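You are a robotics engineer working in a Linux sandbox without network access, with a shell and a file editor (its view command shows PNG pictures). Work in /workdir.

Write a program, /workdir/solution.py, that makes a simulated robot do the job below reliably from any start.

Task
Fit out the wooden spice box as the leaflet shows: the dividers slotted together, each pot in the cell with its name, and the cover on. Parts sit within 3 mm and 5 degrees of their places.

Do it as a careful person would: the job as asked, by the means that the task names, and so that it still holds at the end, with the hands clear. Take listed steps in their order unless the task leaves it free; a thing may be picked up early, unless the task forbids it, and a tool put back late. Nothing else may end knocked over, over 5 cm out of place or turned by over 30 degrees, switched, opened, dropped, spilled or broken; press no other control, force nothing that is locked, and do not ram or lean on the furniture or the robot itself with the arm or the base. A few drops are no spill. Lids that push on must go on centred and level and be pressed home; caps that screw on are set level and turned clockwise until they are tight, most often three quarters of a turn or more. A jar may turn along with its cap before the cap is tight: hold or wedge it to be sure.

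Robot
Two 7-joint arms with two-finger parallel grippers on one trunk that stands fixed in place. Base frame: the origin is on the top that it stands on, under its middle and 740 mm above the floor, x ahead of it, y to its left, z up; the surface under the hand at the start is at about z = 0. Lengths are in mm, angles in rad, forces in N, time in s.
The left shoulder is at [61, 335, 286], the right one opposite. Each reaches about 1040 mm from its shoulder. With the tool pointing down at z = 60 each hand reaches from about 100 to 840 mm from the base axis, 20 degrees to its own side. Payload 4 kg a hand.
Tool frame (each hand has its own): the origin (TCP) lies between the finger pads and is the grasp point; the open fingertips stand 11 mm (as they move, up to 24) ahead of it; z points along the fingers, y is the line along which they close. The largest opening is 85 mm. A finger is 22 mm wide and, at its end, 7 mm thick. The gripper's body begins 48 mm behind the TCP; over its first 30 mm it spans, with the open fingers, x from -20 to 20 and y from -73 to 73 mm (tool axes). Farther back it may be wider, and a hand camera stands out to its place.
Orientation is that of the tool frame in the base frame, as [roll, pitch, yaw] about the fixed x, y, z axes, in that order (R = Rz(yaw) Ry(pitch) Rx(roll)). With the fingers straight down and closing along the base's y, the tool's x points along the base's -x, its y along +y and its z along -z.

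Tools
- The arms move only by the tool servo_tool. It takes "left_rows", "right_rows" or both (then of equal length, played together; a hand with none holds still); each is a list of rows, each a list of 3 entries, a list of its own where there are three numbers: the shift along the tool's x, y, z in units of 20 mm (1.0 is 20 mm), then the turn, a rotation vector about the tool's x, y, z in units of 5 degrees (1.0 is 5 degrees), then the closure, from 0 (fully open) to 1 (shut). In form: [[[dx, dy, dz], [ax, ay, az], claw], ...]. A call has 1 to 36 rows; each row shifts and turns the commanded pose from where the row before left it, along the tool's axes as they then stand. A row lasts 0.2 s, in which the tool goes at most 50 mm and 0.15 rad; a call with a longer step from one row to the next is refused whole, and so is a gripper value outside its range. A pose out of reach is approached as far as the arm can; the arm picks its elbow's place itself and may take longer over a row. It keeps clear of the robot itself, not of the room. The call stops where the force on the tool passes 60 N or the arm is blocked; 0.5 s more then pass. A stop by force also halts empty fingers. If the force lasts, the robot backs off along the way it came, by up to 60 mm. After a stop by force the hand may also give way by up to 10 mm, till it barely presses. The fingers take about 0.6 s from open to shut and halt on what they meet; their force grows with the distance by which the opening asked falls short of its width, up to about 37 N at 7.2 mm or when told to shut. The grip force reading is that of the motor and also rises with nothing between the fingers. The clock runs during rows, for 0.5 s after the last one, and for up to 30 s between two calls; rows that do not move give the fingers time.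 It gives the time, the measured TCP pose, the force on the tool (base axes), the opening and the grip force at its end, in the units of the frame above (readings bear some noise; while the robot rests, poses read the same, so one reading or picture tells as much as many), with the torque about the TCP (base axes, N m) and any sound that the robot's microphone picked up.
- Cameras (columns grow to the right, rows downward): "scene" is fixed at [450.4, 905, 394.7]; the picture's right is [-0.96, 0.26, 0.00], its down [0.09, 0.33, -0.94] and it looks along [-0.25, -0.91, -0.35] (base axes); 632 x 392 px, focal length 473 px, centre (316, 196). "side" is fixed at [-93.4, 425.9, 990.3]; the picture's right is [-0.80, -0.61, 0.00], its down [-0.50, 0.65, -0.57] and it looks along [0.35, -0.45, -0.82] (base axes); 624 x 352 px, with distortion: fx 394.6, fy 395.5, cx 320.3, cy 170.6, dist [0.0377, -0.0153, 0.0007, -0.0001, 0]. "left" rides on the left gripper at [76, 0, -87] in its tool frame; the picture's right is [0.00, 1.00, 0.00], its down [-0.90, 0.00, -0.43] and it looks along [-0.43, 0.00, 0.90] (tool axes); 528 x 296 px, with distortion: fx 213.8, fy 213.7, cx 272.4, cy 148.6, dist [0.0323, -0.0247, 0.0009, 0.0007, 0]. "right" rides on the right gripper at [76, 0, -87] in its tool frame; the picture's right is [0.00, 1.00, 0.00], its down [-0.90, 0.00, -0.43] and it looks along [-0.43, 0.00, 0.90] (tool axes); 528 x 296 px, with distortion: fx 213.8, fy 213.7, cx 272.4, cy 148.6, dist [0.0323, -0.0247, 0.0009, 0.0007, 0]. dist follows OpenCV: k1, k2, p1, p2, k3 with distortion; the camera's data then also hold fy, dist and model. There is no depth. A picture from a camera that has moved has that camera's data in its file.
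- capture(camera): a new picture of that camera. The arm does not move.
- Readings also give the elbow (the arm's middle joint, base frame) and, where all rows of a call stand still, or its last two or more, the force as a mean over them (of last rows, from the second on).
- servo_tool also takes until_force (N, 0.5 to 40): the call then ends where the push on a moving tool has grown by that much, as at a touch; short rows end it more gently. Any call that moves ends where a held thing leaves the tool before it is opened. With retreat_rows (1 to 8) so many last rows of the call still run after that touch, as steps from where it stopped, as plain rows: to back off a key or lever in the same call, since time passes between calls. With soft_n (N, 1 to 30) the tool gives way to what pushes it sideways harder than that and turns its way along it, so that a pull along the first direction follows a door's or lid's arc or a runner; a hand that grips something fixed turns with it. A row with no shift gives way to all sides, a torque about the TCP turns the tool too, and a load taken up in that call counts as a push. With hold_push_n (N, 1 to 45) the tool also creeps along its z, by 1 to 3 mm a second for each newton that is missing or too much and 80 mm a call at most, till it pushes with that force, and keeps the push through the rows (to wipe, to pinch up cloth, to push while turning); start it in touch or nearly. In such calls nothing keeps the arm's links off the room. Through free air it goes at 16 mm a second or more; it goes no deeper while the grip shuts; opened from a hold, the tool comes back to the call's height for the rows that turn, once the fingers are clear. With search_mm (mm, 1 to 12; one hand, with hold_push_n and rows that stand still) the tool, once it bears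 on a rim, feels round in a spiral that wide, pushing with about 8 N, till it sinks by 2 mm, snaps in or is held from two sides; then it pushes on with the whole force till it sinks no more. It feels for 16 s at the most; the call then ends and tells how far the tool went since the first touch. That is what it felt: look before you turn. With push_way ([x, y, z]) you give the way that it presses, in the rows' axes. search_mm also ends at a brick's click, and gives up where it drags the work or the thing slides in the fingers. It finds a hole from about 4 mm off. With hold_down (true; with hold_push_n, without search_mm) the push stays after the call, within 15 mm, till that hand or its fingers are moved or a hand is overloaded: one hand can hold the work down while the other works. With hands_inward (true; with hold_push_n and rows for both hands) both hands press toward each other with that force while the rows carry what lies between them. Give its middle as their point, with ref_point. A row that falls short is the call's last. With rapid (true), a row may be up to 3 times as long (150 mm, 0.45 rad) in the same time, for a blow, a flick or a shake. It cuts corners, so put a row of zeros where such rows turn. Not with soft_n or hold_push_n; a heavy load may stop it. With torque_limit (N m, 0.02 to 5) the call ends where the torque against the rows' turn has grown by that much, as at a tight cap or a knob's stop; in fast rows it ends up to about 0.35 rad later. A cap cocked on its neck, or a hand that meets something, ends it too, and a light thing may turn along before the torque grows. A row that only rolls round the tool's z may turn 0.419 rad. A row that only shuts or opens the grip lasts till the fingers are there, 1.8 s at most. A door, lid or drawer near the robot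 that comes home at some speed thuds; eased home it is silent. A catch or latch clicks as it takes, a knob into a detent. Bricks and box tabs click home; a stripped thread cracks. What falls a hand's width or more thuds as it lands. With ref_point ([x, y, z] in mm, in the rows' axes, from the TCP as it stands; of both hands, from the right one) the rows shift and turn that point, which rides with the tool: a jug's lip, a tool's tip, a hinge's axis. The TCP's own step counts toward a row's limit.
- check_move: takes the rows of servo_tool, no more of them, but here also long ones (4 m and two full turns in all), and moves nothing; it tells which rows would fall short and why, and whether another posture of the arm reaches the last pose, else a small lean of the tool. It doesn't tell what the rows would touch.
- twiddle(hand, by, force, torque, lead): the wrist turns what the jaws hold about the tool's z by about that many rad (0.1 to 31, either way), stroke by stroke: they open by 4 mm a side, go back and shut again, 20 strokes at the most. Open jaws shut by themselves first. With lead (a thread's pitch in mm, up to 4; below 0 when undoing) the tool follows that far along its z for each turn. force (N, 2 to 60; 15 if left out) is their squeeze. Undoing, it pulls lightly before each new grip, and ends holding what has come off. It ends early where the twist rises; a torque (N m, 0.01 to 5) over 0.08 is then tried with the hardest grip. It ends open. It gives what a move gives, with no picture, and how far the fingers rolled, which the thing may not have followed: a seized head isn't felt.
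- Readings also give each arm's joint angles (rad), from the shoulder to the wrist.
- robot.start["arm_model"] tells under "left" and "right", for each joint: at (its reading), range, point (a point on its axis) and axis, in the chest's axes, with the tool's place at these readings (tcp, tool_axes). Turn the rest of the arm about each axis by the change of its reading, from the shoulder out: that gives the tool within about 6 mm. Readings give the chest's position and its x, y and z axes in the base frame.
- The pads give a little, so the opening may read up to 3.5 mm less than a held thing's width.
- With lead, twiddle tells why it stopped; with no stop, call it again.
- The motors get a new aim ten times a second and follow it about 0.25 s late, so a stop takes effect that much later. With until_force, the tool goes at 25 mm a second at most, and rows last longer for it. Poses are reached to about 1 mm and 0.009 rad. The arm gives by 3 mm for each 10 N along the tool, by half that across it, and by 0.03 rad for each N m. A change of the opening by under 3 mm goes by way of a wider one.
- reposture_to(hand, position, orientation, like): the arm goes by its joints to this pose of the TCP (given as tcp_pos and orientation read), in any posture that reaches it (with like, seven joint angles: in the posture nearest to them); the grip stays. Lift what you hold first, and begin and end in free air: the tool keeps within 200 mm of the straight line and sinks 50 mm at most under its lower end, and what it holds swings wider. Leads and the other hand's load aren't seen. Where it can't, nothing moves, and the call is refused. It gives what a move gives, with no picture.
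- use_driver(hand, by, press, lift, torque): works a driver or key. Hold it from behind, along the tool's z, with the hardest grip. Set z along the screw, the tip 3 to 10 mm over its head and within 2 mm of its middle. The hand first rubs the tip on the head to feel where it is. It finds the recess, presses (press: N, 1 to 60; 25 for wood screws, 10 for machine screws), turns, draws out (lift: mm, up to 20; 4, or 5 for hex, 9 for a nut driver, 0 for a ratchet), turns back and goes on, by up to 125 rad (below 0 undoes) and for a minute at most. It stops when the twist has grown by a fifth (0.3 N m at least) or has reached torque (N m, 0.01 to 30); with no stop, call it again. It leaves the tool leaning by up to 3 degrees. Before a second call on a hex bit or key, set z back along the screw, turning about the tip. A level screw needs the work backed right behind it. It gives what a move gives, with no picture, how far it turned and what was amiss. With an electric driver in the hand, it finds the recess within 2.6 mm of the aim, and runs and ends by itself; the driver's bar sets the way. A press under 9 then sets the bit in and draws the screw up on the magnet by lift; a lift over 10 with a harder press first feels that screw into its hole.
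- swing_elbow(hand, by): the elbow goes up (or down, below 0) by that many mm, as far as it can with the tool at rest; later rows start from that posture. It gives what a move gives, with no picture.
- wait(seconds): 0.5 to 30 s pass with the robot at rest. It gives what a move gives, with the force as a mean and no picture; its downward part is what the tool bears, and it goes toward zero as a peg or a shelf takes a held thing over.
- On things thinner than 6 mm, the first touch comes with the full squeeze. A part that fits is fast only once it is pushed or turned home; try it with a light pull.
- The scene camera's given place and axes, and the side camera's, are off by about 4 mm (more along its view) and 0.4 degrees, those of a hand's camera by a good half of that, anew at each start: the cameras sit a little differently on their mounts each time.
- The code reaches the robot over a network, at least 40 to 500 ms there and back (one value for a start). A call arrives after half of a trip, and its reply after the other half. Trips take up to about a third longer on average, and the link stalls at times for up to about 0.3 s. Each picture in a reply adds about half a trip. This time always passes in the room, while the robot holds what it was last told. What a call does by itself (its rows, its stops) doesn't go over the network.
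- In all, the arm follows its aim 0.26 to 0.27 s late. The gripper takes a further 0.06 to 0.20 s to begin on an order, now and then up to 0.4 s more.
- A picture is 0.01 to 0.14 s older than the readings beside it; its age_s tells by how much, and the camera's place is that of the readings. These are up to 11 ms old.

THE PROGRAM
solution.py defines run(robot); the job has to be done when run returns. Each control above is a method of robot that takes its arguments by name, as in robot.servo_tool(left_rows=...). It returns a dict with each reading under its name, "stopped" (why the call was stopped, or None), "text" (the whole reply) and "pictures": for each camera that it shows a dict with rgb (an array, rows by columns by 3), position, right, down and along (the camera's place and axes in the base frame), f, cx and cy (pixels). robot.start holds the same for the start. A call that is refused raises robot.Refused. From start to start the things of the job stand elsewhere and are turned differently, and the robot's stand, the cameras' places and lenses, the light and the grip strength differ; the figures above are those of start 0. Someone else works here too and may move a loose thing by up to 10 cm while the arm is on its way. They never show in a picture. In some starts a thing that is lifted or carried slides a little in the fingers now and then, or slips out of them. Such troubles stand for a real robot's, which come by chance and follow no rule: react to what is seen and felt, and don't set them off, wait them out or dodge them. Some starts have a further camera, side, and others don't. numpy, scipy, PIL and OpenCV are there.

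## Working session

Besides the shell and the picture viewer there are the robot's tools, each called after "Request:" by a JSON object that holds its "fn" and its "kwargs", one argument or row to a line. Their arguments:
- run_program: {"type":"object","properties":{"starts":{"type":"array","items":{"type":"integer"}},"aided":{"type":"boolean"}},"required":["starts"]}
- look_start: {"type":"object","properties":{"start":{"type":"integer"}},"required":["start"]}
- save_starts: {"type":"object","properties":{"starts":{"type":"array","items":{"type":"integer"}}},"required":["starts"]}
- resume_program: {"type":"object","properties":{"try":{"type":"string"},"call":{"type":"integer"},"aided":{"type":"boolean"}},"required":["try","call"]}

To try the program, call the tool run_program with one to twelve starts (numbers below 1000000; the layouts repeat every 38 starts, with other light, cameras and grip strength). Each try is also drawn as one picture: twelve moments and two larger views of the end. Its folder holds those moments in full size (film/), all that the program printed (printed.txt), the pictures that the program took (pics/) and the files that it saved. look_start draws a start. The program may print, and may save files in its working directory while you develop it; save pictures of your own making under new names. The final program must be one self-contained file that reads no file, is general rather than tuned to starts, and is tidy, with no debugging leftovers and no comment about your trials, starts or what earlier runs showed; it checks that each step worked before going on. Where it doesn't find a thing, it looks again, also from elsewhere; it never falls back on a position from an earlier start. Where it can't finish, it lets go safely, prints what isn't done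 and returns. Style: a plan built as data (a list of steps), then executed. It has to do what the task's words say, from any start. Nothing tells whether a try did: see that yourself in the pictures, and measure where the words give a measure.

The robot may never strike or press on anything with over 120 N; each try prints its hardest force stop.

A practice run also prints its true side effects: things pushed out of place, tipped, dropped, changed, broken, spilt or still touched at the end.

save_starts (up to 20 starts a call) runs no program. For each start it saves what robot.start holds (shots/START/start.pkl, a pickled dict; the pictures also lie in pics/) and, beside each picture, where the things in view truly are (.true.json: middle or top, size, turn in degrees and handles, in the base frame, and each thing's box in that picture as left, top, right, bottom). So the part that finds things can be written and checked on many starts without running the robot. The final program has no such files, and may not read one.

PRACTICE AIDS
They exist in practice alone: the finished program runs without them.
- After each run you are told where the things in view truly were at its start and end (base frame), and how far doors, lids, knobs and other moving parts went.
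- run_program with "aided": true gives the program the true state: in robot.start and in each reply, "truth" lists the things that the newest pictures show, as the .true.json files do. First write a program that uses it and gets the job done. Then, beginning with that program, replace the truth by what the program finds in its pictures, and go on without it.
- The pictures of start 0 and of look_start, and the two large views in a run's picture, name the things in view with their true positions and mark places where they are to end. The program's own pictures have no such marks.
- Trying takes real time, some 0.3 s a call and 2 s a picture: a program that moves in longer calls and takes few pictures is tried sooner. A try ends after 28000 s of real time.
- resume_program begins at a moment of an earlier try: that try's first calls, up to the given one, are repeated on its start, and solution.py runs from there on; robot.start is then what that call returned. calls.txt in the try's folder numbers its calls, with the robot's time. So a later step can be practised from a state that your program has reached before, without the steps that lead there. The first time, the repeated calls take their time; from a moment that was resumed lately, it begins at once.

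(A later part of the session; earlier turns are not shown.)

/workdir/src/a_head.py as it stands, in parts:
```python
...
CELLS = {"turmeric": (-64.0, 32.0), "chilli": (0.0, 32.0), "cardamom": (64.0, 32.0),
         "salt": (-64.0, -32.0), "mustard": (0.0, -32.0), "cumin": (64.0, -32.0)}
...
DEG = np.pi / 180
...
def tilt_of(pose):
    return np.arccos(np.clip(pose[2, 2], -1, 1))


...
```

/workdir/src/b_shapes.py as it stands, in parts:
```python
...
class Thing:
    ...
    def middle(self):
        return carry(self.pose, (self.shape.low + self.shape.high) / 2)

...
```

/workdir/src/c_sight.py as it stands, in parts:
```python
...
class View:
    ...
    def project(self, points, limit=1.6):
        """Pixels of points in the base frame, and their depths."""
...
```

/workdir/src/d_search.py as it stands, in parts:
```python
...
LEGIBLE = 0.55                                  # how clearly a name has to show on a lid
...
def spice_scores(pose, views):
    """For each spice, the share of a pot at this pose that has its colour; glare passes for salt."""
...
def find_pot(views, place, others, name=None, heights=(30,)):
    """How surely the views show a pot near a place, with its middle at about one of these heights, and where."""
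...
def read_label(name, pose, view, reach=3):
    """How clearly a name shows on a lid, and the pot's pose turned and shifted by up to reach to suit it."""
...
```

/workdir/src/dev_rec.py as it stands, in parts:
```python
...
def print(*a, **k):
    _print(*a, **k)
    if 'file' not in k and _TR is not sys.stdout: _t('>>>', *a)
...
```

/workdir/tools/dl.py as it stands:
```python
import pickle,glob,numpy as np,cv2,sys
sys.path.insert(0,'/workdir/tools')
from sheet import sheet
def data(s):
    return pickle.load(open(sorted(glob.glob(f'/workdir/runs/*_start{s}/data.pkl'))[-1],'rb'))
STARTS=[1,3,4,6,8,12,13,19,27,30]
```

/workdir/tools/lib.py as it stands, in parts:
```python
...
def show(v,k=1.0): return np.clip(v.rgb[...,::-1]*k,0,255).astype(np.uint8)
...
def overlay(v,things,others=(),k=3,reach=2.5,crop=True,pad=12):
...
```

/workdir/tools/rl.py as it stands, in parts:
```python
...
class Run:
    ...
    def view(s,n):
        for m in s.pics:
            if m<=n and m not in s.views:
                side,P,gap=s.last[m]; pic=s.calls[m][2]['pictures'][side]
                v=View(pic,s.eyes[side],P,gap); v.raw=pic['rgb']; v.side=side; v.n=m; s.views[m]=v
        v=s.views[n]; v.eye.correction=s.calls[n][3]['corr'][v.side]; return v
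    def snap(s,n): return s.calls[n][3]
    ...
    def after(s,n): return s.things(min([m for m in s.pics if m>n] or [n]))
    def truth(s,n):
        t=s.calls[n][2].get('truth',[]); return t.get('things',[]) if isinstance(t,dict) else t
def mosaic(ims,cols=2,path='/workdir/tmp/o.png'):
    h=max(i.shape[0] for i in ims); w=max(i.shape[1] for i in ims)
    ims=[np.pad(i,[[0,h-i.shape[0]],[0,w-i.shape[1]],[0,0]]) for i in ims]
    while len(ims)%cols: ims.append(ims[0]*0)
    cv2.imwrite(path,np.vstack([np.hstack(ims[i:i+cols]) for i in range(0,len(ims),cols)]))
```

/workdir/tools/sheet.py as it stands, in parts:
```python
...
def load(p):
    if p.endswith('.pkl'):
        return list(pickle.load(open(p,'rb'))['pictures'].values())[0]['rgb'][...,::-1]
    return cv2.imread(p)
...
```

```bash
cd /workdir; sed -n 662,790p runs/022_start27/trace.txt | sed -E 's/J \[[^]]*\]//; s/ +/ /g; s/\[ /[/g' | cut -c1-170
```

```text
 plan cumin right tool [191. -341.8 50. ] lean 30 (0.1s)
#365 726s go>travel>go r[18] [241.8 -345.2 138.6] F [0.3 -0.2 -0.2] gap 57.7 
#366 726s PIC right install>pick_up>hover
 refine cumin 0.81 [184.3 -341.5 -0. -93. 0. ] (0.3s)
 locate cumin [184.3 -341.5 -0. -93. 0. ] (0.3s)
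#367 729s install>pick_up>slide r[5] [205.5 -339.8 72.3] F [-0.2 -0.2 -0.6] gap 57.5 
#368 729s PIC right try_step>install>pick_up
 refine cumin 0.81 [184.9 -341.5 -0.1 -92.5 0. ] (0.3s)
#369 731s install>pick_up>feel r[8] [192.1 -344.2 51.1] F [0.2 0.7 -0.6] gap 57.5 
#370 731s PIC right try_step>install>pick_up
 refine cumin 0.73 [183.5 -341.6 -0. -92.5 0. ] (0.2s)
#371 733s install>pick_up>feel r[2] [189.1 -342.7 51.2] F [0.4 0.2 -0.7] gap 57.5 
#372 733s PIC right try_step>install>pick_up
 refine cumin 0.67 [183.2 -341.1 -0. -92.5 0. ] (0.2s)
#373 735s pick_up>take>set_opening r[1] [188.6 -342.4 51.2] F [-0.3 0.4 0.8] gap 50.1 
#374 737s install>pick_up>step r[5] [188.6 -342.6 80.5] F [-0.4 -0.1 -0.1] gap 50.1 
#375 739s go>travel>go r[6] [206.3 -219.6 150.8] F [0.1 0.1 -0.9] gap 63.3 
>>> TEST DROP cumin
#376 741s go>travel>go r[5] [206.1 -219.9 150.7] F [-0.2 1. -0.2] gap 0.0 
>>> the cumin is not between the fingers
#377 742s carry_out>recover>step r[1] [206.1 -219.9 150.7] F [-1.1 0.2 -0.8] gap 58.3 
#378 745s carry_out>recover>step r[7] [206.1 -219.9 150.7] F [-1.7 0.7 0. ] gap 58.3 
#379 747s go>travel>go r[7] [240.9 -237. 151. ] F [0.7 -0.4 -0.5] gap 58.3 
#380 747s PIC right seek>search>look_at
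#381 750s go>travel>go r[10] [234. -190.2 152.7] F [-0.8 0.3 -0.6] gap 58.3 
#382 750s PIC right seek>search>look_at
#383 753s go>travel>go r[10] [189.9 -176. 153.5] F [-0.2 -0.6 0.4] gap 58.3 
#384 753s PIC right seek>search>look_at
 search cumin at [199.1 -220.2] True [189.5 -286.6 -0. -87.3 0. ] (22.0s)
 plan cumin left tool [191.4 -288.3 53.7] lean 10 (0.1s)
#385 780s park>travel>go r[26] [352.5 -525.8 428.3] F [0.7 0.5 -0.4] gap 58.3 
#386 785s go>travel>go l[17] [206.6 -302.1 150.7] F [0. 0.3 0.4] gap 57.9 
#387 785s PIC left install>pick_up>hover
 refine cumin 0.89 [189. -286.7 -0. -86.8 0. ] (0.3s)
 locate cumin [189. -286.7 -0. -86.8 0. ] (0.3s)
#388 787s install>pick_up>slide l[5] [192. -289.9 80.4] F [-0.5 0.4 -0.1] gap 57.9 
#389 787s PIC left try_step>install>pick_up
 refine cumin 0.00 [187.4 -286.7 -0.1 -86.8 0. ] (0.3s)
>>> the cumin has moved
#390 788s carry_out>recover>step l[1] [192.3 -289.9 80.9] F [0. -0.3 -0.1] gap 57.9 
#391 790s carry_out>recover>step l[7] [191. -289.6 126.9] F [-0.1 0.1 -0.4] gap 57.9 
 plan cumin left tool [190.7 -283. 52.3] lean 20 (0.2s)
#392 794s go>travel>go l[14] [213.5 -256.5 145.2] F [0.3 0.6 0. ] gap 57.9 
#393 794s PIC left install>pick_up>hover
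 refine cumin 0.12 [187.4 -286.7 -0.1 -86.8 0. ] (0.4s)
 locate cumin [153.7 -334.8 -0.1 -86.5 0. ] (1.8s)
 plan cumin right tool [163.9 -334.2 45.2] lean 45 (1.4s)
#394 802s park>travel>go l[18] [441.9 -46.5 703.5] F [0.2 0.5 0.4] gap 57.9 
#395 806s go>travel>go r[15] [234.6 -327.5 115.9] F [-0.7 -1.3 -0.4] gap 58.3 
#396 806s PIC right install>pick_up>hover
 refine cumin 0.81 [154.7 -333.8 -0.1 -86.5 0. ] (0.2s)
 locate cumin [154.7 -333.8 -0.1 -86.5 0. ] (0.2s)
#397 808s install>pick_up>slide r[5] [182.4 -331.8 63.5] F [0. 0.5 0. ] gap 58.3 
#398 808s PIC right try_step>install>pick_up
 refine cumin 0.82 [155.4 -333.7 -0. -86.5 0. ] (0.2s)
#399 810s install>pick_up>feel r[8] [166. -334.5 47. ] F [-0.3 -0.9 0.3] gap 57.8 
#400 810s PIC right try_step>install>pick_up
 refine cumin 0.70 [154.5 -333.8 -0. -86.5 0. ] (0.2s)
#401 812s install>pick_up>feel r[2] [163.6 -333.5 44.5] F [0.3 1. 0.1] gap 57.8 
#402 812s PIC right try_step>install>pick_up
 refine cumin 0.62 [153.3 -333.1 -0.1 -86.5 0. ] (0.2s)
#403 814s pick_up>take>set_opening r[1] [163.9 -333.4 44.5] F [0. 0.3 0.9] gap 49.9 
#404 816s install>pick_up>step r[5] [163.3 -332.8 75.1] F [0.5 -1. -0.2] gap 49.9 
#405 819s go>travel>go r[13] [186. -655.4 128.9] F [0.6 -0.6 -1.2] gap 49.9 
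#406 819s PIC right install>set_aside>glance
 check_hold grip [23. -0.2 39.7 -34.9 35.3 -85.4] (0.1s)
#407 821s install>set_aside>slide r[3] [184.1 -653.8 114.3] F [-0.3 0.6 -0.9] gap 49.9 
#408 824s install>set_aside>step r[12] [182.2 -653.9 59.9] F [-0.6 -0.7 -0.8] gap 49.9 
#409 827s install>set_aside>step r[20] [182.8 -654.2 44.6] F [1.1 -0.5 -0.2] gap 49.9 STOP stopped in row 12 (right hand): the force on the tool changed by as much as was
#410 829s let_go>release>set_opening r[1] [182.7 -654.2 44.6] F [0.3 0.9 0.3] gap 57.9 
#411 830s install>set_aside>let_go r[5] [199.2 -645.4 98.9] F [0.5 -0.3 -0.1] gap 57.9 
#412 831s carry_out>recover>step r[1] [199.2 -645.4 98.8] F [0.2 0.1 -0.9] gap 57.9 
#413 833s carry_out>recover>step r[7] [199.1 -644. 126.3] F [0.8 0.1 -1.1] gap 57.9 
#414 836s go>travel>go r[9] [218.3 -660.6 153.4] F [0.5 0.3 0.6] gap 57.9 
#415 836s PIC right seek>search>look_at
#416 839s go>travel>go r[12] [181.5 -703.4 152.9] F [0.1 0. -0.2] gap 57.9 
#417 839s PIC right seek>search>look_at
#418 842s go>travel>go r[10] [137.9 -689.9 152.6] F [0.1 -0.7 -0.1] gap 57.9 
#419 842s PIC right seek>search>look_at
 search cumin at [172.7 -660.1] True [174.4 -658.2 -0. -60.8 0. ] (22.7s)
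 plan cumin right tool [174.4 -658.2 54.1] lean 0 (4.7s)
#420 871s go>travel>go r[5] [175.6 -656.9 153.3] F [0.1 -0.3 -0.2] gap 57.9 
#421 871s PIC right install>pick_up>hover
 refine cumin 0.81 [175. -658. -0.1 -59.8 0. ] (0.4s)
 locate cumin [175. -658. -0.1 -59.8 0. ] (0.4s)
#422 873s install>pick_up>slide r[5] [172.5 -658.5 81.5] F [0.4 0.7 -0.5] gap 57.9 
#423 873s PIC right try_step>install>pick_up
 refine cumin 0.84 [174.8 -657.8 -0.1 -60.3 0. ] (0.4s)
#424 876s install>pick_up>feel r[8] [176.5 -660.2 55.2] F [0.1 0.4 0.3] gap 57.9 
#425 876s PIC right try_step>install>pick_up
 refine cumin 0.90 [174.8 -658. -0. -60.8 0. ] (0.3s)
#426 878s pick_up>take>set_opening r[1] [176.3 -660.1 55.2] F [-0.2 -0.8 -0.2] gap 50.0 
#427 880s install>pick_up>step r[5] [177.1 -660.7 83.9] F [-0.3 -0.5 -0.9] gap 50.0 
#428 885s go>travel>go r[18] [508.6 -588.2 139.6] F [0.5 -0.5 -1.2] gap 50.0 
#429 885s PIC right install>set_aside>glance
 check_hold grip [-0.4 -0. 61.8 0.6 0.7 117.6] (0.7s)
#430 887s install>set_aside>slide r[3] [511. -589.7 130.8] F [-1. 0.5 -0.7] gap 50.0 
#431 890s install>set_aside>step r[12] [513.2 -588.8 77.4] F [0.3 0. -0.7] gap 50.0 
#432 894s install>set_aside>step r[20] [512.5 -588.9 61.8] F [-0.6 -0.2 0.4] gap 50.0 STOP stopped in row 15 (right hand): the force on the tool changed by as much as was
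#433 895s let_go>release>set_opening r[1] [512.4 -589.7 61.7] F [0. -0.3 -0.4] gap 57.9 
#434 896s install>set_aside>let_go r[5] [511.9 -590.7 123.1] F [-0.1 -0.9 0.3] gap 57.9 
#435 897s carry_out>recover>step r[1] [511.7 -590.6 122.6] F [-0.2 -0.2 -0.2] gap 57.9 
#436 899s carry_out>recover>step r[7] [512.1 -589.5 126.8] F [0.8 -1.4 -0.5] gap 57.9 
 plan cumin right tool [511.6 -588.1 54.1] lean 0 (4.5s)
#437 905s go>travel>go r[3] [510.2 -587.4 155.5] F [-0.3 0.2 0.3] gap 57.9 
#438 905s PIC right install>pick_up>hover
 refine cumin 0.93 [511.5 -588.7 -0.1 29.9 0. ] (0.3s)
 locate cumin [511.5 -588.7 -0.1 29.9 0. ] (0.3s)
#439 907s install>pick_up>slide r[5] [512.1 -589.3 81.9] F [-0.1 -0.4 1.2] gap 57.9 
#440 907s PIC right try_step>install>pick_up
 refine cumin 0.92 [511.4 -588.5 -0. 30.4 0. ] (0.2s)
#441 910s install>pick_up>feel r[8] [512.9 -589.9 52.1] F [-0.1 -0.6 -0.3] gap 57.9 
#442 910s PIC right try_step>install>pick_up
 refine cumin 0.93 [510.9 -588.3 -0. 29.9 0. ] (0.3s)
#443 912s install>pick_up>feel r[2] [511.8 -588.8 54.4] F [0.6 0.6 0.3] gap 57.9 
#444 912s PIC right try_step>install>pick_up
 refine cumin 0.90 [511.1 -588.2 -0.1 29.4 0. ] (0.3s)
#445 914s pick_up>take>set_opening r[1] [511.4 -588.8 54.3] F [0.4 -0.3 0.4] gap 49.6 
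#446 916s install>pick_up>step r[5] [510.3 -589.9 85. ] F [0. 0.3 -0.9] gap 49.6 
#447 917s go>travel>go r[4] [510.2 -586.3 140.4] F [-0.1 -0.1 -1.5] gap 49.6 
#448 917s PIC right install>set_aside>glance
 check_hold grip [-0.3 0.1 54.1 -0.5 -0. 119.6] (0.1s)
#449 919s install>set_aside>slide r[3] [509.3 -588.7 123.7] F [0. 0.3 -0.3] gap 49.6 
#450 922s install>set_aside>step r[12] [510.4 -588.1 68.6] F [-0.3 -0.6 -1.2] gap 49.6 
#451 925s install>set_aside>step r[20] [510.4 -589.1 54.5] F [-0.2 -0.2 0.5] gap 49.6 STOP stopped in row 13 (right hand): the force on the tool changed by as much as was
#452 927s let_go>release>set_opening r[1] [510.9 -588.2 54.4] F [-0.8 -0.3 0.5] gap 58.2 
#453 928s install>set_aside>let_go r[5] [510.4 -587.7 117.1] F [0.7 -0.1 0.7] gap 58.2 
#454 929s carry_out>recover>step r[1] [510.5 -587.7 116.8] F [0.6 -0.2 0.4] gap 58.2 
#455 931s carry_out>recover>step r[7] [510.5 -588.3 126.6] F [-1. -0.4 0.3] gap 58.2 
```

```bash
cd /workdir; for s in 4 20; do echo == $s; grep -E '>>>|search|sits|survey|^        ' runs/022_start$s/trace.txt | grep -v PIC | sed -E 's/ +/ /g; s/\[ /[/g' | cut -c1-130 | head -75; done; cat tools/sk.py; cat tools/pv.py
```

```text
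== 4
 survey 
 leaflet [558. -88. 0. -45. 30.]
 cover [302. -128. 7. 45. 0.]
 box [441.6 -299.6 -0. 141. 0. ]
 long divider [186. 116. 24.8 135. 0. ]
 left divider [154. 80. 24.8 138. 0. ]
 right divider [222. 148. 24.8 132. 0. ]
 turmeric [793.7 -560.8 11.9 -6.2 0. ]
 chilli [618.2 -474.2 26.4 128.9 90. ]
 cardamom [642.5 -262.3 24.5 -135.1 90. ]
 salt [876.5 -492.8 -0. -50. 0. ]
 mustard [512.1 -458.9 17.5 9.8 44.7]
 cumin [572.9 -185.9 -0.1 14.5 0. ] (25.2s)
>>> TEST DROP long divider
>>> the long divider is not between the fingers
 search long divider at [339.6 -132. ] True [278.1 -68.3 50.8 137.2 90. ] (15.0s)
 sits long divider True [0. -0. 0.3 -0. 0.2 -0. ] (0.8s)
>>> Done: install the long divider
 sits left divider True [0. 0. 0.9 0. 0.4 -0. ] (0.5s)
>>> Done: install the left divider
>>> TEST DROP right divider
>>> the right divider is not between the fingers
 search right divider at [285.1 13.2] True [248.6 83.3 25.3 122.4 0.2] (9.0s)
 sits right divider True [0. 0. -0.3 -0. -0. 0. ] (0.8s)
>>> Done: install the right divider
 sits turmeric True [0.4 -0.9 -0. 0. -0. -0.7] (1.0s)
>>> Done: install the turmeric
>>> TEST DROP chilli
>>> the chilli is not between the fingers
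 search chilli at [452.1 -372.7] True [437.5 -463.6 -0. 115.5 0. ] (26.2s)
 sits chilli True [0.8 0.1 -0. 0. 0. 0.2] (1.7s)
>>> Done: install the chilli
>>> TEST DROP cardamom
>>> the cardamom is not between the fingers
 search cardamom at [370.1 -284.9] True [369.7 -283.4 8.4 140.5 0. ] (23.7s)
 sits cardamom True [-0.9 -0.6 -0. -0. -0. -0.4] (1.1s)
>>> Done: install the cardamom
 sits salt True [-0.2 -1. -0. -0. -0. 1.2] (2.7s)
>>> Done: install the salt
>>> the mustard has moved
>>> the mustard is not between the fingers
 search mustard at [505.7 -395.7] True [573.2 -188.7 1.9 90. 1.8] (22.4s)
 sits mustard False [0.1 -0.5 -0. 0. -0. 0. ] (3.4s)
 search mustard at [461.3 -274.9] True [537.4 -443.4 -0. 29.6 0. ] (29.4s)
>>> the mustard doesn't go in
>>> the mustard doesn't go in
>>> the mustard doesn't go in
 search mustard at [653.8 -563. ] True [471.5 -364.5 8.5 -40. 0. ] (24.2s)
>>> the mustard doesn't go in
>>> the mustard doesn't go in
>>> no steady grip on the mustard was found
 search mustard at [461.5 -660.8] True [653.6 -563.1 -0. 74. 0. ] (28.0s)
>>> the mustard doesn't go in
>>> the mustard doesn't go in
>>> the mustard doesn't go in
 search mustard at [654.2 -563.7] True [654.2 -563.2 -0. -109.5 0. ] (24.0s)
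>>> the mustard doesn't go in
>>> the mustard is not between the fingers
 search mustard at [644.5 -550. ] True [643.1 -578.5 -0.1 -159.9 0. ] (23.1s)
>>> the mustard doesn't go in
>>> the mustard doesn't go in
>>> Not done: install the mustard
>>> Not done: install the cumin
>>> Not done: look over the turmeric
>>> Not done: look over the chilli
>>> Not done: look over the cardamom
>>> Not done: look over the salt
>>> Not done: look over the mustard
>>> Not done: look over the cumin
>>> Not done: install the cover
>>> clock 2267 calls 1135 cpu 568
== 20
 survey 
 leaflet [482. -72. 0. -43.5 30. ]
 cover [282. -60. 7. 130. 0.]
 box [357.5 -336.6 -0. -105.5 0. ]
 long divider [118. 104. 24.8 132. 0. ]
 left divider [150. 140. 24.8 138. 0. ]
 right divider [82. 76. 24.8 138. 0. ]
 turmeric [555.5 -254.8 -0.1 -111. 0. ]
 chilli [737.5 -571.1 -0. -174.5 0. ]
 cardamom [439.4 -138.5 -0. 142. 0. ]
 salt [517.3 -189.8 -0. 139. 0. ]
 mustard [653. -597.2 15.9 -70.8 44.8]
 cumin [726. -471.1 12. 128.5 0. ] (26.0s)
 sits long divider True [-0. -0. 0.5 -0. 0.2 0. ] (0.8s)
>>> Done: install the long divider
>>> the left divider is not between the fingers
 search left divider at [151.9 140.2] True [151.2 141.5 23.2 135.1 2.9] (10.3s)
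>>> TEST DROP left divider
>>> the left divider is not between the fingers
 search left divider at [341. -256.9] True [319.8 -189.7 6.5 43.9 69.8] (14.4s)
>>> no hand can move the left divider
 search left divider at [319.8 -189.7] True [320.9 -190.1 6.9 43.8 60.2] (12.6s)
>>> the left divider is not between the fingers
 search left divider at [320.7 -188.2] True [321.2 -190.2 6.9 44.1 63.8] (12.3s)
>>> the left divider is not between the fingers
 search left divider at [321.5 -191.2] True [322.9 -192. 2.4 42.2 90. ] (12.5s)
 ! check_hold Trouble the left divider sits askew in the fingers
 ! hand_over Trouble the left divider sits askew in the fingers
>>> the left divider sits askew in the fingers
 search left divider at [268.3 227. ] True [269.5 228.6 1.6 114.1 90. ] (9.7s)
 sits left divider True [0. -0. 0.7 -0. 0.2 0. ] (0.6s)
>>> Done: install the left divider
>>> TEST DROP right divider
>>> the right divider is not between the fingers
 search right divider at [232.7 -201.8] True [197.6 -172.4 8.9 68.9 90. ] (9.5s)
 sits right divider True [-0. 0. 0.4 0. -0. -0. ] (0.6s)
>>> Done: install the right divider
>>> the turmeric is not between the fingers
 search turmeric at [556.1 -254.5] True [562.3 -257.2 -0. -117.5 0. ] (23.4s)
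>>> TEST DROP turmeric
>>> the turmeric is not between the fingers
 search turmeric at [528.4 -264.1] True [562.1 -256.6 -0. -122. 0. ] (21.2s)
 sits turmeric True [0.8 0.4 -0. 0. -0. 1.1] (0.9s)
>>> Done: install the turmeric
 sits chilli True [0.6 -0.8 -0. 0. -0. -0.5] (1.2s)
>>> Done: install the chilli
>>> TEST DROP cardamom
>>> the cardamom is not between the fingers
 search cardamom at [411. -253.7] True [424.8 -201.3 24.5 -15.5 90. ] (27.4s)
 search cardamom at [510.5 -733.1] True [510.3 -731.9 -0. 29.5 0. ] (22.7s)
 sits cardamom False [-2.1 -0.3 -0. 0. -0. -0.2] (2.4s)
 sits cardamom True [0.7 -1. -0. 0. -0. 0.4] (1.3s)
>>> Done: install the cardamom
>>> TEST DROP salt
>>> the salt is not between the fingers
 search salt at [365.3 -255.1] False [365.3 -255.1 -0. 139.5 0. ] (25.3s)
 search salt at [662. -628.] True [655.6 -626.9 -0. 0. 0. ] (22.2s)
 sits salt False [-0.1 0.1 -0. 0. 0. 0.2] (2.6s)
 sits salt False [-0.2 -1.4 -0. 0. -0. -0.2] (3.2s)
 search salt at [342.3 -265.1] True [342.6 -264.9 8.4 0. 0. ] (22.9s)
 sits salt False [-0.3 -0.7 -0. 0. -0. -0.2] (3.6s)
>>> the salt doesn't go in
>>> the salt is not between the fingers
 search salt at [360.2 -402.2] True [325.2 -323. 14.3 -150.7 34. ] (26.6s)
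>>> the salt doesn't go in
>>> the salt doesn't go in
 search salt at [512. -732.5] True [511.9 -732.2 -0.1 -103. 0. ] (22.9s)
>>> the salt doesn't go in
>>> the salt doesn't go in
>>> the salt doesn't go in
 search salt at [508.5 -730.8] True [507.7 -730.7 -0. -14. 0. ] (24.3s)
>>> the salt doesn't go in
>>> the salt doesn't go in
>>> the salt is not between the fingers
>>> Not done: install the salt
"""sk.py RUN... : every search against the truth"""
from rl import *
NAME={v:k for k,v in KIND.items()}
def searches(R):
    ns=[n for n in R.pics if 'search' in R.snap(n)['who']]
    return [ns[i:i+3] for i in range(0,len(ns)-2,3)]
if __name__=='__main__':
  for name in sys.argv[1:]:
    R=Run(name); lines=[l for l in open(R.dir+'/trace.txt') if l.startswith('    search')]
    for g,l in zip(searches(R),lines):
        k=l[11:l.index(' at ')]; t=R.after(g[-1])[k]; c=[x for n in g[::-1] for x in R.truth(n) if x['name']==NAME[t.kind]]
        mid=t.middle if k!='cover' else carry(t.pose,[0,0,29.5])
        q=min(c,key=lambda x:np.linalg.norm(mid-x['centre'])) if c else None; b=R.things(g[0])['box']
        print(name,g,k,'True' in l,'true',q and (q['centre'],q['yaw'],q.get('tilt')),'err',q and (mid-q['centre']).round(1),'yaw %.0f tilt %.0f'%(yaw_of(t.pose)/DEG,tilt_of(t.pose)/DEG),'inbox',carry(inverse(b.pose),mid)[:2].round(),l[l.rindex('('):].strip())
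# pv.py RUN NAME N... : pictures with the thing's fitted edges (as estimated after that picture)
from rl import *
import sys
r=Run(sys.argv[1]); name=sys.argv[2]; ims=[]
for n in map(int,sys.argv[3:]):
    v=r.view(n); T=r.after(n)
    if name=='-': im=show(v,1.1)
    else:
        if r.snap(n)['held']==name: T=dict(T); T[name]=Thing(T[name].kind,v.tool@(r.snap(min([m for m in r.pics if m>n]))['grip']))
        im=overlay(v,[T[name]],[t for k,t in T.items() if k!=name],k=2,pad=int(os.environ.get('PAD',40)))
    im=im.copy(); cv2.putText(im,str(n),(4,16),0,.6,(0,255,255),2); ims.append(im)
mosaic(ims,int(os.environ.get('C',3)))
```

```bash
cd /workdir; n=$(grep -n 'Done: install the salt' runs/022_start4/trace.txt | cut -d: -f1); sed -n "$n,+50p" runs/022_start4/trace.txt | sed -E 's/J \[[^]]*\]//; s/ +/ /g; s/\[ /[/g' | cut -c1-170; cd tools; python3 - <<'E'
from rl import *
for s in ('022_start4','022_start20'):
    R=Run(s)
    print([(n,R.snap(n)['who'][-2:]) for n in R.pics[:14]])
    seen={}
    for n in R.pics[:14]:
        for x in R.truth(n): seen[x['name']]=(x['centre'],x['yaw'],x.get('tilt'))
    print(seen)
E
```

```text
>>> Done: install the salt
 plan mustard right tool [537.4 -480.6 58.2] lean 25 (0.1s)
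#354 763s go>travel>go r[7] [570.9 -506.4 147.7] F [-0.4 -0.4 0. ] gap 58.9 
#355 763s PIC right install>pick_up>hover
 refine mustard 0.56 [512.9 -455.3 13.1 16. 47.1] (0.1s)
 locate mustard [512.9 -455.3 13.1 16. 47.1] (0.1s)
 plan mustard right tool [538.4 -479.3 52.3] lean 27 (0.1s)
#356 765s install>pick_up>slide r[5] [548. -488.3 78.4] F [-0.3 0.4 0.4] gap 58.9 
#357 765s PIC right try_step>install>pick_up
 refine mustard 0.17 [506.6 -453. 13.1 18.8 50.9] (0.1s)
>>> the mustard has moved
#358 767s carry_out>recover>step r[1] [548.1 -488.4 78.6] F [0. 0. 0.] gap 58.9 
#359 769s carry_out>recover>step r[7] [547.5 -489. 124.6] F [0.2 0.2 0.1] gap 58.9 
 plan mustard right tool [530.3 -480.3 48.6] lean 36 (0.0s)
#360 774s go>travel>go r[21] [540.1 -537.6 129.5] F [-0.6 0.5 0.9] gap 58.9 
#361 774s PIC right install>pick_up>hover
 refine mustard 0.24 [506.6 -453. 13.1 18.8 50.9] (0.1s)
 locate mustard [536.1 -481.2 -0. -4. 0. ] (1.3s)
 plan mustard right tool [536.1 -481.2 54.1] lean 0 (0.1s)
#362 778s go>travel>go r[10] [535.8 -480.8 154.7] F [0.3 0. -0.6] gap 58.9 
#363 778s PIC right install>pick_up>hover
 refine mustard 0.82 [535.5 -479.7 -0.1 -3.5 0. ] (0.4s)
 locate mustard [535.5 -479.7 -0.1 -3.5 0. ] (0.4s)
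#364 780s install>pick_up>slide r[5] [536.6 -479.1 82. ] F [0.7 0. -0.1] gap 58.9 
#365 780s PIC right try_step>install>pick_up
 refine mustard 0.93 [536.1 -479.5 -0. -4. 0. ] (0.3s)
#366 784s install>pick_up>feel r[9] [536.8 -481.1 52.9] F [0.3 -0.2 -0.3] gap 58.9 
#367 784s PIC right try_step>install>pick_up
 refine mustard 0.88 [536.2 -479.6 -0. -3. 0. ] (0.3s)
#368 786s pick_up>take>set_opening r[1] [537. -481.1 53. ] F [-0.4 -0.5 -0.1] gap 49.2 
#369 788s install>pick_up>step r[5] [536.6 -480.7 82.9] F [0.3 0.6 -0.8] gap 49.2 
#370 791s go>travel>go r[26] [505.9 -396.7 145.3] F [-0.8 0.7 -0.3] gap 0.4 STOP stopped in row 13 (right hand): the held thing left the tool; the commanded pose is now t
>>> the mustard is not between the fingers
#371 793s carry_out>recover>step r[1] [506. -397.1 145.1] F [0.4 -0.4 -0.2] gap 57.8 
#372 795s carry_out>recover>step r[7] [506. -397.1 145.1] F [0.4 -0.4 -0.2] gap 57.8 
#373 796s go>travel>go r[3] [513.4 -440.1 152.4] F [-1.3 0.7 0.7] gap 57.8 
#374 796s PIC right seek>search>look_at
#375 800s go>travel>go r[13] [549.8 -396.2 154.2] F [-0.3 0. -0.2] gap 57.8 
#376 800s PIC right seek>search>look_at
#377 803s go>travel>go r[10] [528.6 -355.7 154.2] F [0.4 1. 0. ] gap 57.8 
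#378 803s PIC right seek>search>look_at
 search mustard at [505.7 -395.7] True [573.2 -188.7 1.9 90. 1.8] (22.4s)
 plan mustard right tool [572.9 -187.1 56.1] lean 2 (0.2s)
#379 827s go>travel>go r[6] [571.1 -184.7 154.4] F [0.2 0.5 -0.3] gap 57.8 
#380 827s PIC right install>pick_up>hover
 refine mustard 1.00 [570.2 -188.1 -3.3 90. 2.2] (0.4s)
 locate mustard [570.2 -188.1 -3.3 90. 2.2] (0.4s)
 plan mustard right tool [571.9 -187. 50.8] lean 2 (0.2s)
#381 830s install>pick_up>slide r[5] [575.7 -185.6 79.8] F [0.6 0.5 0.4] gap 57.8 
#382 830s PIC right try_step>install>pick_up
 refine mustard 0.71 [572.2 -186.5 -0. 90. 0. ] (0.4s)
[(6, ['survey', 'look_out']), (8, ['survey', 'look_out']), (11, ['survey', 'look_out']), (14, ['survey', 'look_out']), (16, ['survey', 'look_out']), (18, ['calibrate', 'look_at']), (20, ['calibrate', 'look_at']), (22, ['calibrate', 'look_at']), (24, ['calibrate', 'look_at']), (26, ['take_stock_of_pots', 'look_at']), (28, ['take_stock_of_pots', 'look_at']), (30, ['take_stock_of_pots', 'look_at']), (32, ['take_stock_of_pots', 'look_at']), (34, ['take_stock_of_pots', 'look_at'])]
{'wooden spice box': ([442.0, -300.0, 19.0], 141.0, 0), 'long divider': ([187.0, 117.0, 25.0], -45.0, 0), 'short divider': ([221.0, 151.0, 25.0], -45.0, 0), 'turmeric pot': ([794.0, -560.0, 24.0], -6.0, 0), 'chilli pot': ([600.0, -489.0, 25.0], 129.0, 90), 'cardamom pot': ([627.0, -246.0, 25.0], -135.0, 90), 'salt pot': ([877.0, -493.0, 24.0], -50.0, 0), 'mustard pot': ([537.0, -480.0, 24.0], -3.0, 0), 'cumin pot': ([573.0, -186.0, 24.0], 15.0, 0), 'glazed cover': ([302.0, -130.0, 40.0], 42.0, 6), 'divider board': ([272.0, 32.0, 11.0], -45.0, 0), 'spice box leaflet': ([627.0, -19.0, 133.0], -44.0, 0), 'jar board': ([718.0, -407.0, 6.0], -44.0, 0)}
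[(6, ['survey', 'look_out']), (8, ['survey', 'look_out']), (11, ['survey', 'look_out']), (14, ['survey', 'look_out']), (16, ['survey', 'look_out']), (18, ['calibrate', 'look_at']), (20, ['calibrate', 'look_at']), (22, ['calibrate', 'look_at']), (24, ['calibrate', 'look_at']), (26, ['take_stock_of_pots', 'look_at']), (28, ['take_stock_of_pots', 'look_at']), (30, ['take_stock_of_pots', 'look_at']), (32, ['take_stock_of_pots', 'look_at']), (34, ['take_stock_of_pots', 'look_at'])]
{'wooden spice box': ([358.0, -337.0, 19.0], -106.0, 0), 'long divider': ([117.0, 107.0, 25.0], -46.0, 0), 'short divider': ([152.0, 140.0, 25.0], -46.0, 0), 'turmeric pot': ([556.0, -255.0, 24.0], -111.0, 0), 'chilli pot': ([738.0, -572.0, 24.0], -174.0, 0), 'cardamom pot': ([440.0, -139.0, 24.0], 142.0, 0), 'salt pot': ([518.0, -190.0, 24.0], 139.0, 0), 'mustard pot': ([656.0, -627.0, 24.0], -76.0, 0), 'cumin pot': ([727.0, -471.0, 36.0], 129.0, 0), 'glazed cover': ([279.0, -61.0, 42.0], -46.0, 0), 'spice box leaflet': ([548.0, 3.0, 133.0], -43.0, 0), 'divider board': ([201.0, 20.0, 11.0], -46.0, 0), 'jar board': ([644.0, -454.0, 6.0], -59.0, 0)}
```

```bash
cd /workdir/tools; python3 - <<'E'
from rl import *
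ims=[]
for s in ('022_start4','022_start20'):
    R=Run(s)
    ns=[n for n in R.pics if 'take_stock_of_pots' in R.snap(n)['who']]
    T=R.after(ns[-1]); m=T['mustard']
    n=min(ns,key=lambda n:np.linalg.norm(R.view(n).project(m.middle[None])[0][0]-[272,120]))
    print(s,ns,n)
    ims.append(overlay(R.view(n),[m],[t for k,t in T.items() if k!='mustard'],k=3,pad=50))
R=Run('022_start4')
for n in (355,374,376,378):
    T=R.after(n); ims.append(show(R.view(n),1.1) if n>360 else overlay(R.view(n),[T['mustard']],[],k=3,pad=40))
mosaic(ims,3)
print([x for n in (374,376,378) for x in R.truth(n) if 'mustard' in x['name']])
E
```

```text
022_start4 [26, 28, 30, 32, 34, 36] 32
022_start20 [26, 28, 30, 32, 34, 36] 34
[{'name': 'mustard pot', 'centre': [538.0, -444.0, 24.0], 'size': [50.0, 50.0, 48.0], 'yaw': 30.0, 'tilt': 0, 'foot_top_z': [0.0, 48.0]}, {'name': 'mustard pot', 'centre': [538.0, -444.0, 24.0], 'size': [50.0, 50.0, 48.0], 'yaw': 30.0, 'tilt': 0, 'foot_top_z': [0.0, 48.0]}, {'name': 'mustard pot', 'centre': [538.0, -444.0, 24.0], 'size': [50.0, 50.0, 48.0], 'yaw': 30.0, 'tilt': 0, 'foot_top_z': [0.0, 48.0]}]
```

View /workdir/tmp/o.png

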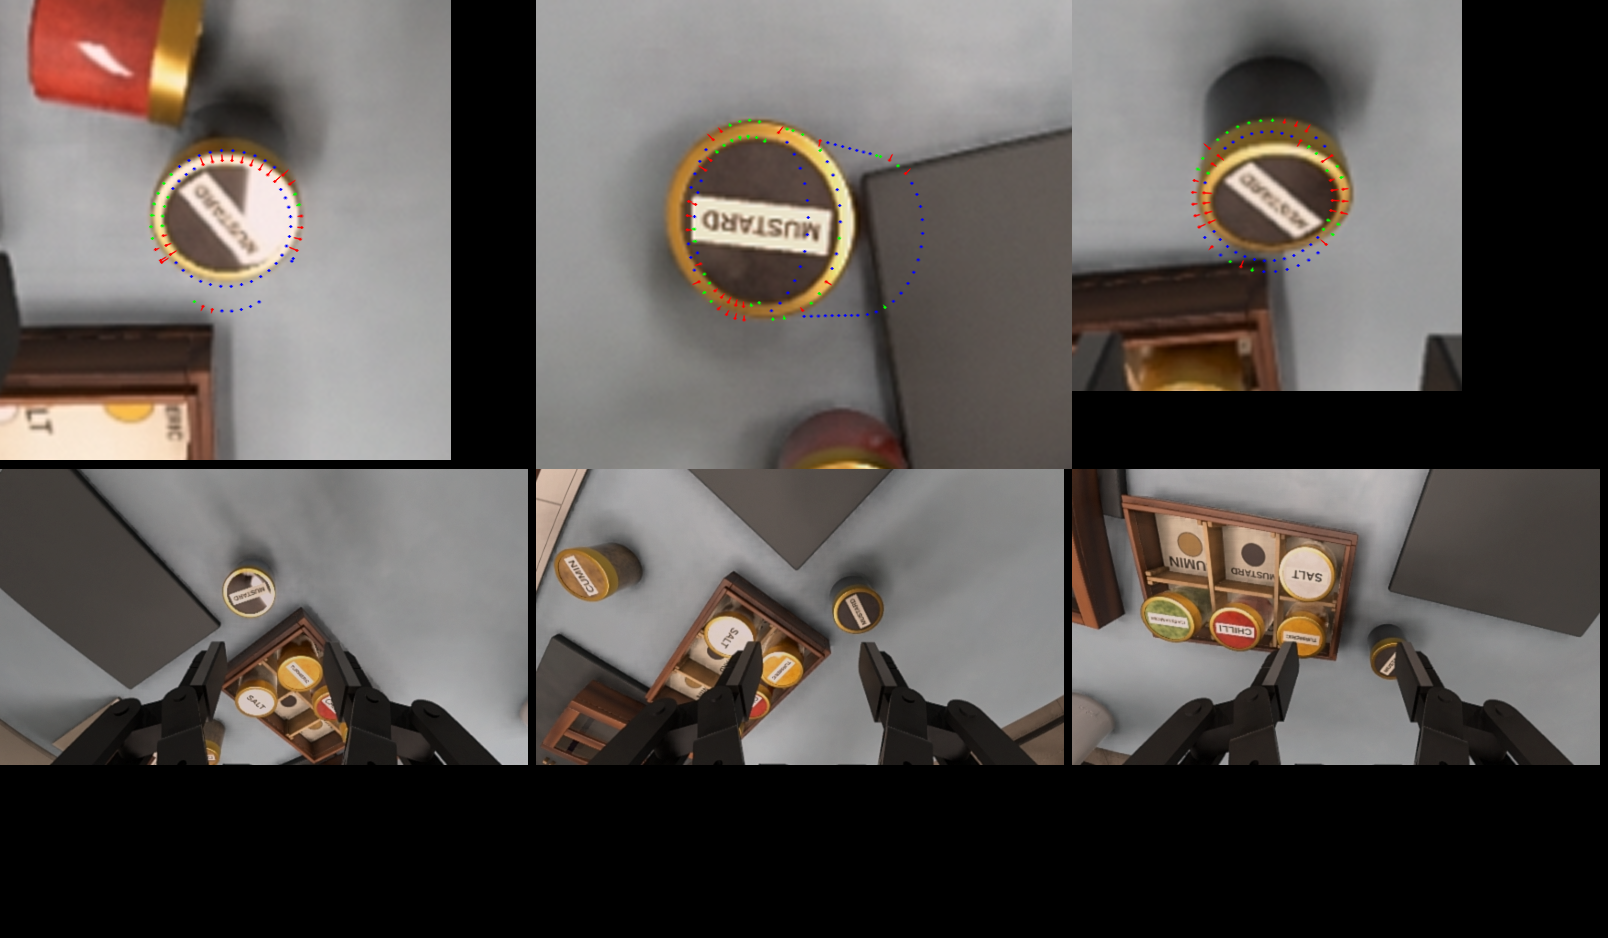

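```bash
cd /workdir/tools; cat s1.py; cat lib.py | head -60; ls ../runs | tr '\n' ' '; du -sh ../runs; python3 - <<'E'
from rl import *
import os
for d in sorted(os.listdir('/workdir/runs')):
    if os.path.exists(f'/workdir/runs/{d}/rec.pkl'):
        with open(f'/workdir/runs/{d}/rec.pkl','rb') as f:
            c=pickle.load(f)
        print(d,'A' if 'truth' in c[2] else 'U',end='; ')
E
```

```text
"""survey regression on recorded lookouts"""
from rl import *
import time,types
class Stop(Exception): pass
for name in sys.argv[1:]:
    R=Run(name); ns=[]
    for n in R.pics:
        if R.snap(n)['who'][-1] in('survey','look_out') and not R.snap(n)['things']: ns.append(n)
    V=[R.view(n) for n in ns[:5]]; T=R.start['truth']; T=T['things'] if isinstance(T,dict) else T
    for n in ns[:5]:
        for t in R.truth(n):
            if t['name'] not in [x['name'] for x in T] or 'short' in t['name']: T=T+[t]
    J=Job(types.SimpleNamespace(start=R.start)); out=[]
    def pots(views,table):
        known=[t for k,t in J.things.items()]; P=pot_places(table,known); P=P[np.min([so(np.c_[P,np.full(len(P),40)]) for so in J.fixed],0)>15]
        tp=np.array([t['centre'][:2] for t in T if t['name'].endswith(' pot')]); D=np.linalg.norm(P[:,None]-tp,axis=-1).min(1); out.append('pots '+' '.join('%d'%d for d in D))
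    J.take_stock_of_pots=pots; t0=time.time()
    try: J.take_stock(V)
    except Lost as e: out.append(str(e))
    TT=true_things(T)
    for k,t in J.things.items():
        if k=='leaflet': continue
        q=min([x for x in TT if x.kind==t.kind],key=lambda x:np.linalg.norm(x.middle-t.middle)); m=2 if k=='box' else 1
        out.append('%s %.0f/%.0f'%(k[:4],np.linalg.norm((q.middle-t.middle)[:2]),wrap((yaw_of(q.pose)-yaw_of(t.pose))*2/m)*m/2/DEG))
    print(name,len(V),' | '.join(out),'%.0fs'%(time.time()-t0),flush=True)
import sys; sys.path.insert(0,'/workdir/tools')
from dl import *
import glob as _g
for _f in sorted(_g.glob('/workdir/src/[a-z]_*.py')): exec(compile(open(_f).read(),_f,'exec'))
np.set_printoptions(precision=2,suppress=True,linewidth=200)
def views(s):
    d=data(s); E={'left':Eye(),'right':Eye()}; out=[]
    for l in d['log']:
        v=View(l['pic'],E[l['side']],l['pose'],l['gap']); v.tag=l['tag']; v.side=l['side']; v.raw=l['pic']['rgb']; out.append(v)
    return out,d['truth']
def tpose(t): return flat(t['centre'][0],t['centre'][1],t['foot_top_z'][0],t['yaw']*DEG)
def show(v,k=1.0): return np.clip(v.rgb[...,::-1]*k,0,255).astype(np.uint8)
def pixel_rays(v,step=1):
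    h,w=v.free.shape; uv=grid(np.arange(0,h,step),np.arange(0,w,step))[:,::-1].astype(np.float64)
    K=np.array([[v.focal[0],0,v.centre[0]],[0,v.focal[1],v.centre[1]],[0,0,1]])
    xy=cv2.undistortPoints(uv[:,None],K,np.array(v.lens,float))[:,0]
    return np.c_[xy,np.ones(len(xy))]@v.camera[:3,:3].T
KIND={'wooden spice box':'box','glazed cover':'cover','long divider':'long','short divider':'short',**{n+' pot':n for n in CELLS}}
def true_things(T):
    out=[]
    for t in T:
        if t['name'] in KIND:
            k=KIND[t['name']]; P=tpose(t)
            if k in('long','short'): P=P@shift(z=13)
            if k=='cover': P[2,3]=t['centre'][2]-29.5
            th=Thing(k,P); th.t=t; out.append(th)
    return out
def overlay(v,things,others=(),k=3,reach=2.5,crop=True,pad=12):
    im=cv2.resize(show(v,1.2),None,fx=k,fy=k,interpolation=cv2.INTER_CUBIC); allp=[]
    for th in things:
        P,A,m,w=find_edges(v,th,[o for o in list(others)+list(things) if o is not th],reach)
        if not len(P): continue
        uv=(v.project(P)[0]+.5)*k-.5; q=(v.project(P+m[:,None]*A/(A*A).sum(1)[:,None])[0]+.5)*k-.5; allp.append(uv)
        for a,b,ww,mm in zip(uv,q,w,m):
            c=(255,0,0) if ww<=.06 else (0,255,0) if abs(mm)<1 else (0,0,255)
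            cv2.circle(im,tuple((a*16).astype(int)),14,c,-1,cv2.LINE_AA,4)
            if ww>.06: cv2.line(im,tuple((a*16).astype(int)),tuple((b*16).astype(int)),c,1,cv2.LINE_AA,4)
    if crop and allp:
        a=np.vstack(allp); lo=np.maximum(a.min(0)-pad*k,0).astype(int); hi=(a.max(0)+pad*k).astype(int); im=im[lo[1]:hi[1],lo[0]:hi[0]]
    return im
def pv(P): return np.r_[P[:3,3],yaw_of(P)/DEG,tilt_of(P)/DEG]
def calibrated(s):
    vs,T=views(s); th=true_things(T); box=[t for t in th if t.kind=='box'][0]
    bv=[v for v in vs if v.tag=='box']; e=bv[0].eye
    fit(box,bv,calibrate=e,reaches=(8,6,4,2.5)); fit(box,bv+[v for v in vs if v.side=='right' and v.tag!='box'],[t for t in th if t is not box],calibrate=e,reaches=(3,2,2))
    return vs,T,th,box
def cached(s):
    vs,T=views(s); vs[0].eye.correction=pickle.load(open('/workdir/tmp/cal.pkl','rb'))[s]; return vs,T,true_things(T)
def xviews(pat,eye):
    out=[]
    for f in sorted(glob.glob(pat)):
        d=pickle.load(open(f,'rb')); side,p=list(d['pictures'].items())[0]
        C=np.eye(4); C[:3,:3]=Rotation.from_matrix(np.array([p['right'],p['down'],p['along']]).T).as_matrix(); C[:3,3]=p['position']
        M=shift(75.7,.2,-87.1)@turn(y=-25.45*DEG)@turn(z=90*DEG)
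        v=View(p,eye,C@inverse(M),85); v.raw=p['rgb']; out.append(v)
    return out
def regress(pairs,minn=25):
    """pairs: (thing, view, others). Offsets of straight edges grouped by symmetry."""
    R={}
    for t,v,oth in pairs:
003_start2 004_start0 005_start2 006_start2 007_start2 008_start13 008_start4 009_start1 009_start12 009_start19 009_start27 009_start3 009_start30 009_start6 009_start8 010_start2 010_start7 011_start2 011_start7 012_start2 012_start4 013_start13 013_start19 013_start27 013_start6 014_start6 015_start13 015_start19 015_start3 015_start32 015_start8 015_start9 016_start19 017_start13 017_start19 018_start13 018_start19 019_start1 019_start12 019_start14 019_start20 019_start3 019_start30 019_start32 019_start33 019_start34 019_start37 019_start8 019_start9 020_start11 020_start2 020_start7 021_start42 021_start44 021_start46 021_start50 021_start51 021_start54 021_start57 021_start61 021_start65 021_start68 021_start71 021_start75 022_start13 022_start20 022_start27 022_start33 022_start4 022_start8 4.9G	../runs
011_start2 A; 011_start7 A; 012_start2 A; 012_start4 A; 013_start13 A; 013_start19 A; 013_start27 A; 013_start6 A; 014_start6 U; 015_start13 A; 015_start19 A; 015_start3 A; 015_start32 A; 015_start8 A; 015_start9 A; 017_start13 A; 017_start19 A; 018_start13 A; 018_start19 A; 019_start1 A; 019_start12 A; 019_start14 A; 019_start20 A; 019_start3 A; 019_start30 A; 019_start32 A; 019_start33 A; 019_start34 A; 019_start37 A; 019_start8 A; 019_start9 A; 020_start11 A; 020_start2 A; 020_start7 A; 021_start42 U; 021_start44 U; 021_start46 U; 021_start50 U; 021_start51 U; 021_start54 U; 021_start57 U; 021_start61 U; 021_start65 U; 021_start68 U; 021_start71 U; 021_start75 U; 022_start13 A; 022_start20 A; 022_start27 A; 022_start33 A; 022_start4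 A; 022_start8 A; 
```

```bash
cd /workdir/tools; cat > s2.py <<'E'
"""s2.py [part] : find_pot on the survey's close looks, against the truth"""
from rl import *
import time
runs=[d for d in sorted(os.listdir('/workdir/runs')) if d[:3] in('015','019','020','022')]
part=int(sys.argv[1]); bad=0; tot=0; t0=time.time()
for d in runs[part::2]:
    R=Run(d); ns=[n for n in R.pics if 'take_stock_of_pots' in R.snap(n)['who'] and 'calibrate' not in R.snap(n)['who']]
    if not ns: continue
    T=R.after(ns[-1]); known=[t for k,t in T.items() if k not in CELLS]
    rng=np.random.default_rng(1)
    for n in ns:
        v=R.view(n); pots=[x for x in R.truth(n) if x['name'].endswith(' pot')]
        x=min(pots,key=lambda x:np.linalg.norm(v.project(np.array([x['centre']]))[0][0]-[272,170]))
        name=x['name'][:-4]; place=np.array(x['centre'][:2])+rng.normal(0,5,2)
        share,pose=find_pot([v],place,known); p=Thing(name,pose); err=p.middle-x['centre']; tot+=1
        sc={k:np.log(s+.02)+8*max(LEGIBLE,read_label(k,pose,v)[0]) for k,s in spice_scores(pose,[v]).items()}
        o=sorted(sc,key=sc.get)[::-1]; margin=sc[name]-max(s for k,s in sc.items() if k!=name)
        if np.linalg.norm(err)>6 or abs(tilt_of(pose)/DEG-x['tilt'])>8 or margin<1 or share<.6:
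            bad+=1; print(d,n,name,'share %.2f'%share,'err',err.round(),'tilt %.0f/%d'%(tilt_of(pose)/DEG,x['tilt']),o[:2],'margin %.1f'%margin,flush=True)
print('bad',bad,'of',tot,'%.0fs'%(time.time()-t0))
E
(python3 s2.py 0 > ../tmp/a0.txt 2>&1 &) ; python3 s2.py 1 > ../tmp/a1.txt 2>&1; sleep 8; cat ../tmp/a0.txt ../tmp/a1.txt
```

```text
019_start3 29 mustard share 0.68 err [ 6. 11.  8.] tilt 46/0 ['mustard', 'salt'] margin 0.1
019_start3 31 cardamom share 0.31 err [ 1. -3.  5.] tilt 4/0 ['salt', 'cardamom'] margin -2.2
019_start32 29 cardamom share 0.42 err [ 0. -0. -0.] tilt 0/0 ['salt', 'cardamom'] margin -0.6
019_start34 33 cardamom share 0.41 err [ 2. -2.  4.] tilt 5/0 ['salt', 'cardamom'] margin -2.0
020_start11 51 mustard share 0.59 err [-1. -0. -0.] tilt 0/0 ['salt', 'mustard'] margin -0.3
020_start7 27 turmeric share 0.51 err [-1.  1. -0.] tilt 0/0 ['salt', 'turmeric'] margin -0.4
022_start20 28 mustard share 0.64 err [-1. 13.  9.] tilt 45/0 ['mustard', 'salt'] margin 1.2
022_start8 36 salt share 0.72 err [ 3. -0.  2.] tilt 13/0 ['salt', 'cardamom'] margin 3.5
bad 8 of 72 140s
019_start12 29 turmeric share 0.46 err [ 2. -1.  4.] tilt 4/0 ['salt', 'turmeric'] margin -1.6
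019_start20 28 mustard share 0.66 err [-2. 13.  8.] tilt 45/0 ['mustard', 'salt'] margin 1.2
019_start20 262 mustard share 0.65 err [-1. 13.  7.] tilt 43/0 ['mustard', 'salt'] margin 0.9
019_start20 338 mustard share 0.63 err [-1. 13.  7.] tilt 43/0 ['mustard', 'salt'] margin 1.0
020_start2 27 turmeric share 0.65 err [-0.  1. -0.] tilt 0/0 ['salt', 'turmeric'] margin -0.6
020_start2 29 mustard share 0.50 err [-2. 12.  7.] tilt 44/0 ['mustard', 'salt'] margin 0.6
022_start13 38 turmeric share 0.36 err [-1.  1. -0.] tilt 0/0 ['turmeric', 'salt'] margin 0.3
022_start13 43 chilli share 0.40 err [ 4. -7. 12.] tilt 0/0 ['salt', 'chilli'] margin -1.6
022_start27 29 turmeric share 0.68 err [-0.  0. -0.] tilt 0/0 ['salt', 'cumin'] margin -1.7
022_start27 31 mustard share 0.66 err [ 0.  0. -0.] tilt 0/0 ['salt', 'mustard'] margin -0.4
022_start4 26 turmeric share 0.73 err [ 0. -1. 12.] tilt 0/0 ['turmeric', 'salt'] margin 3.3
022_start4 32 mustard share 0.58 err [-11.  10.  12.] tilt 46/0 ['mustard', 'salt'] margin 0.9
bad 12 of 79 177s
```

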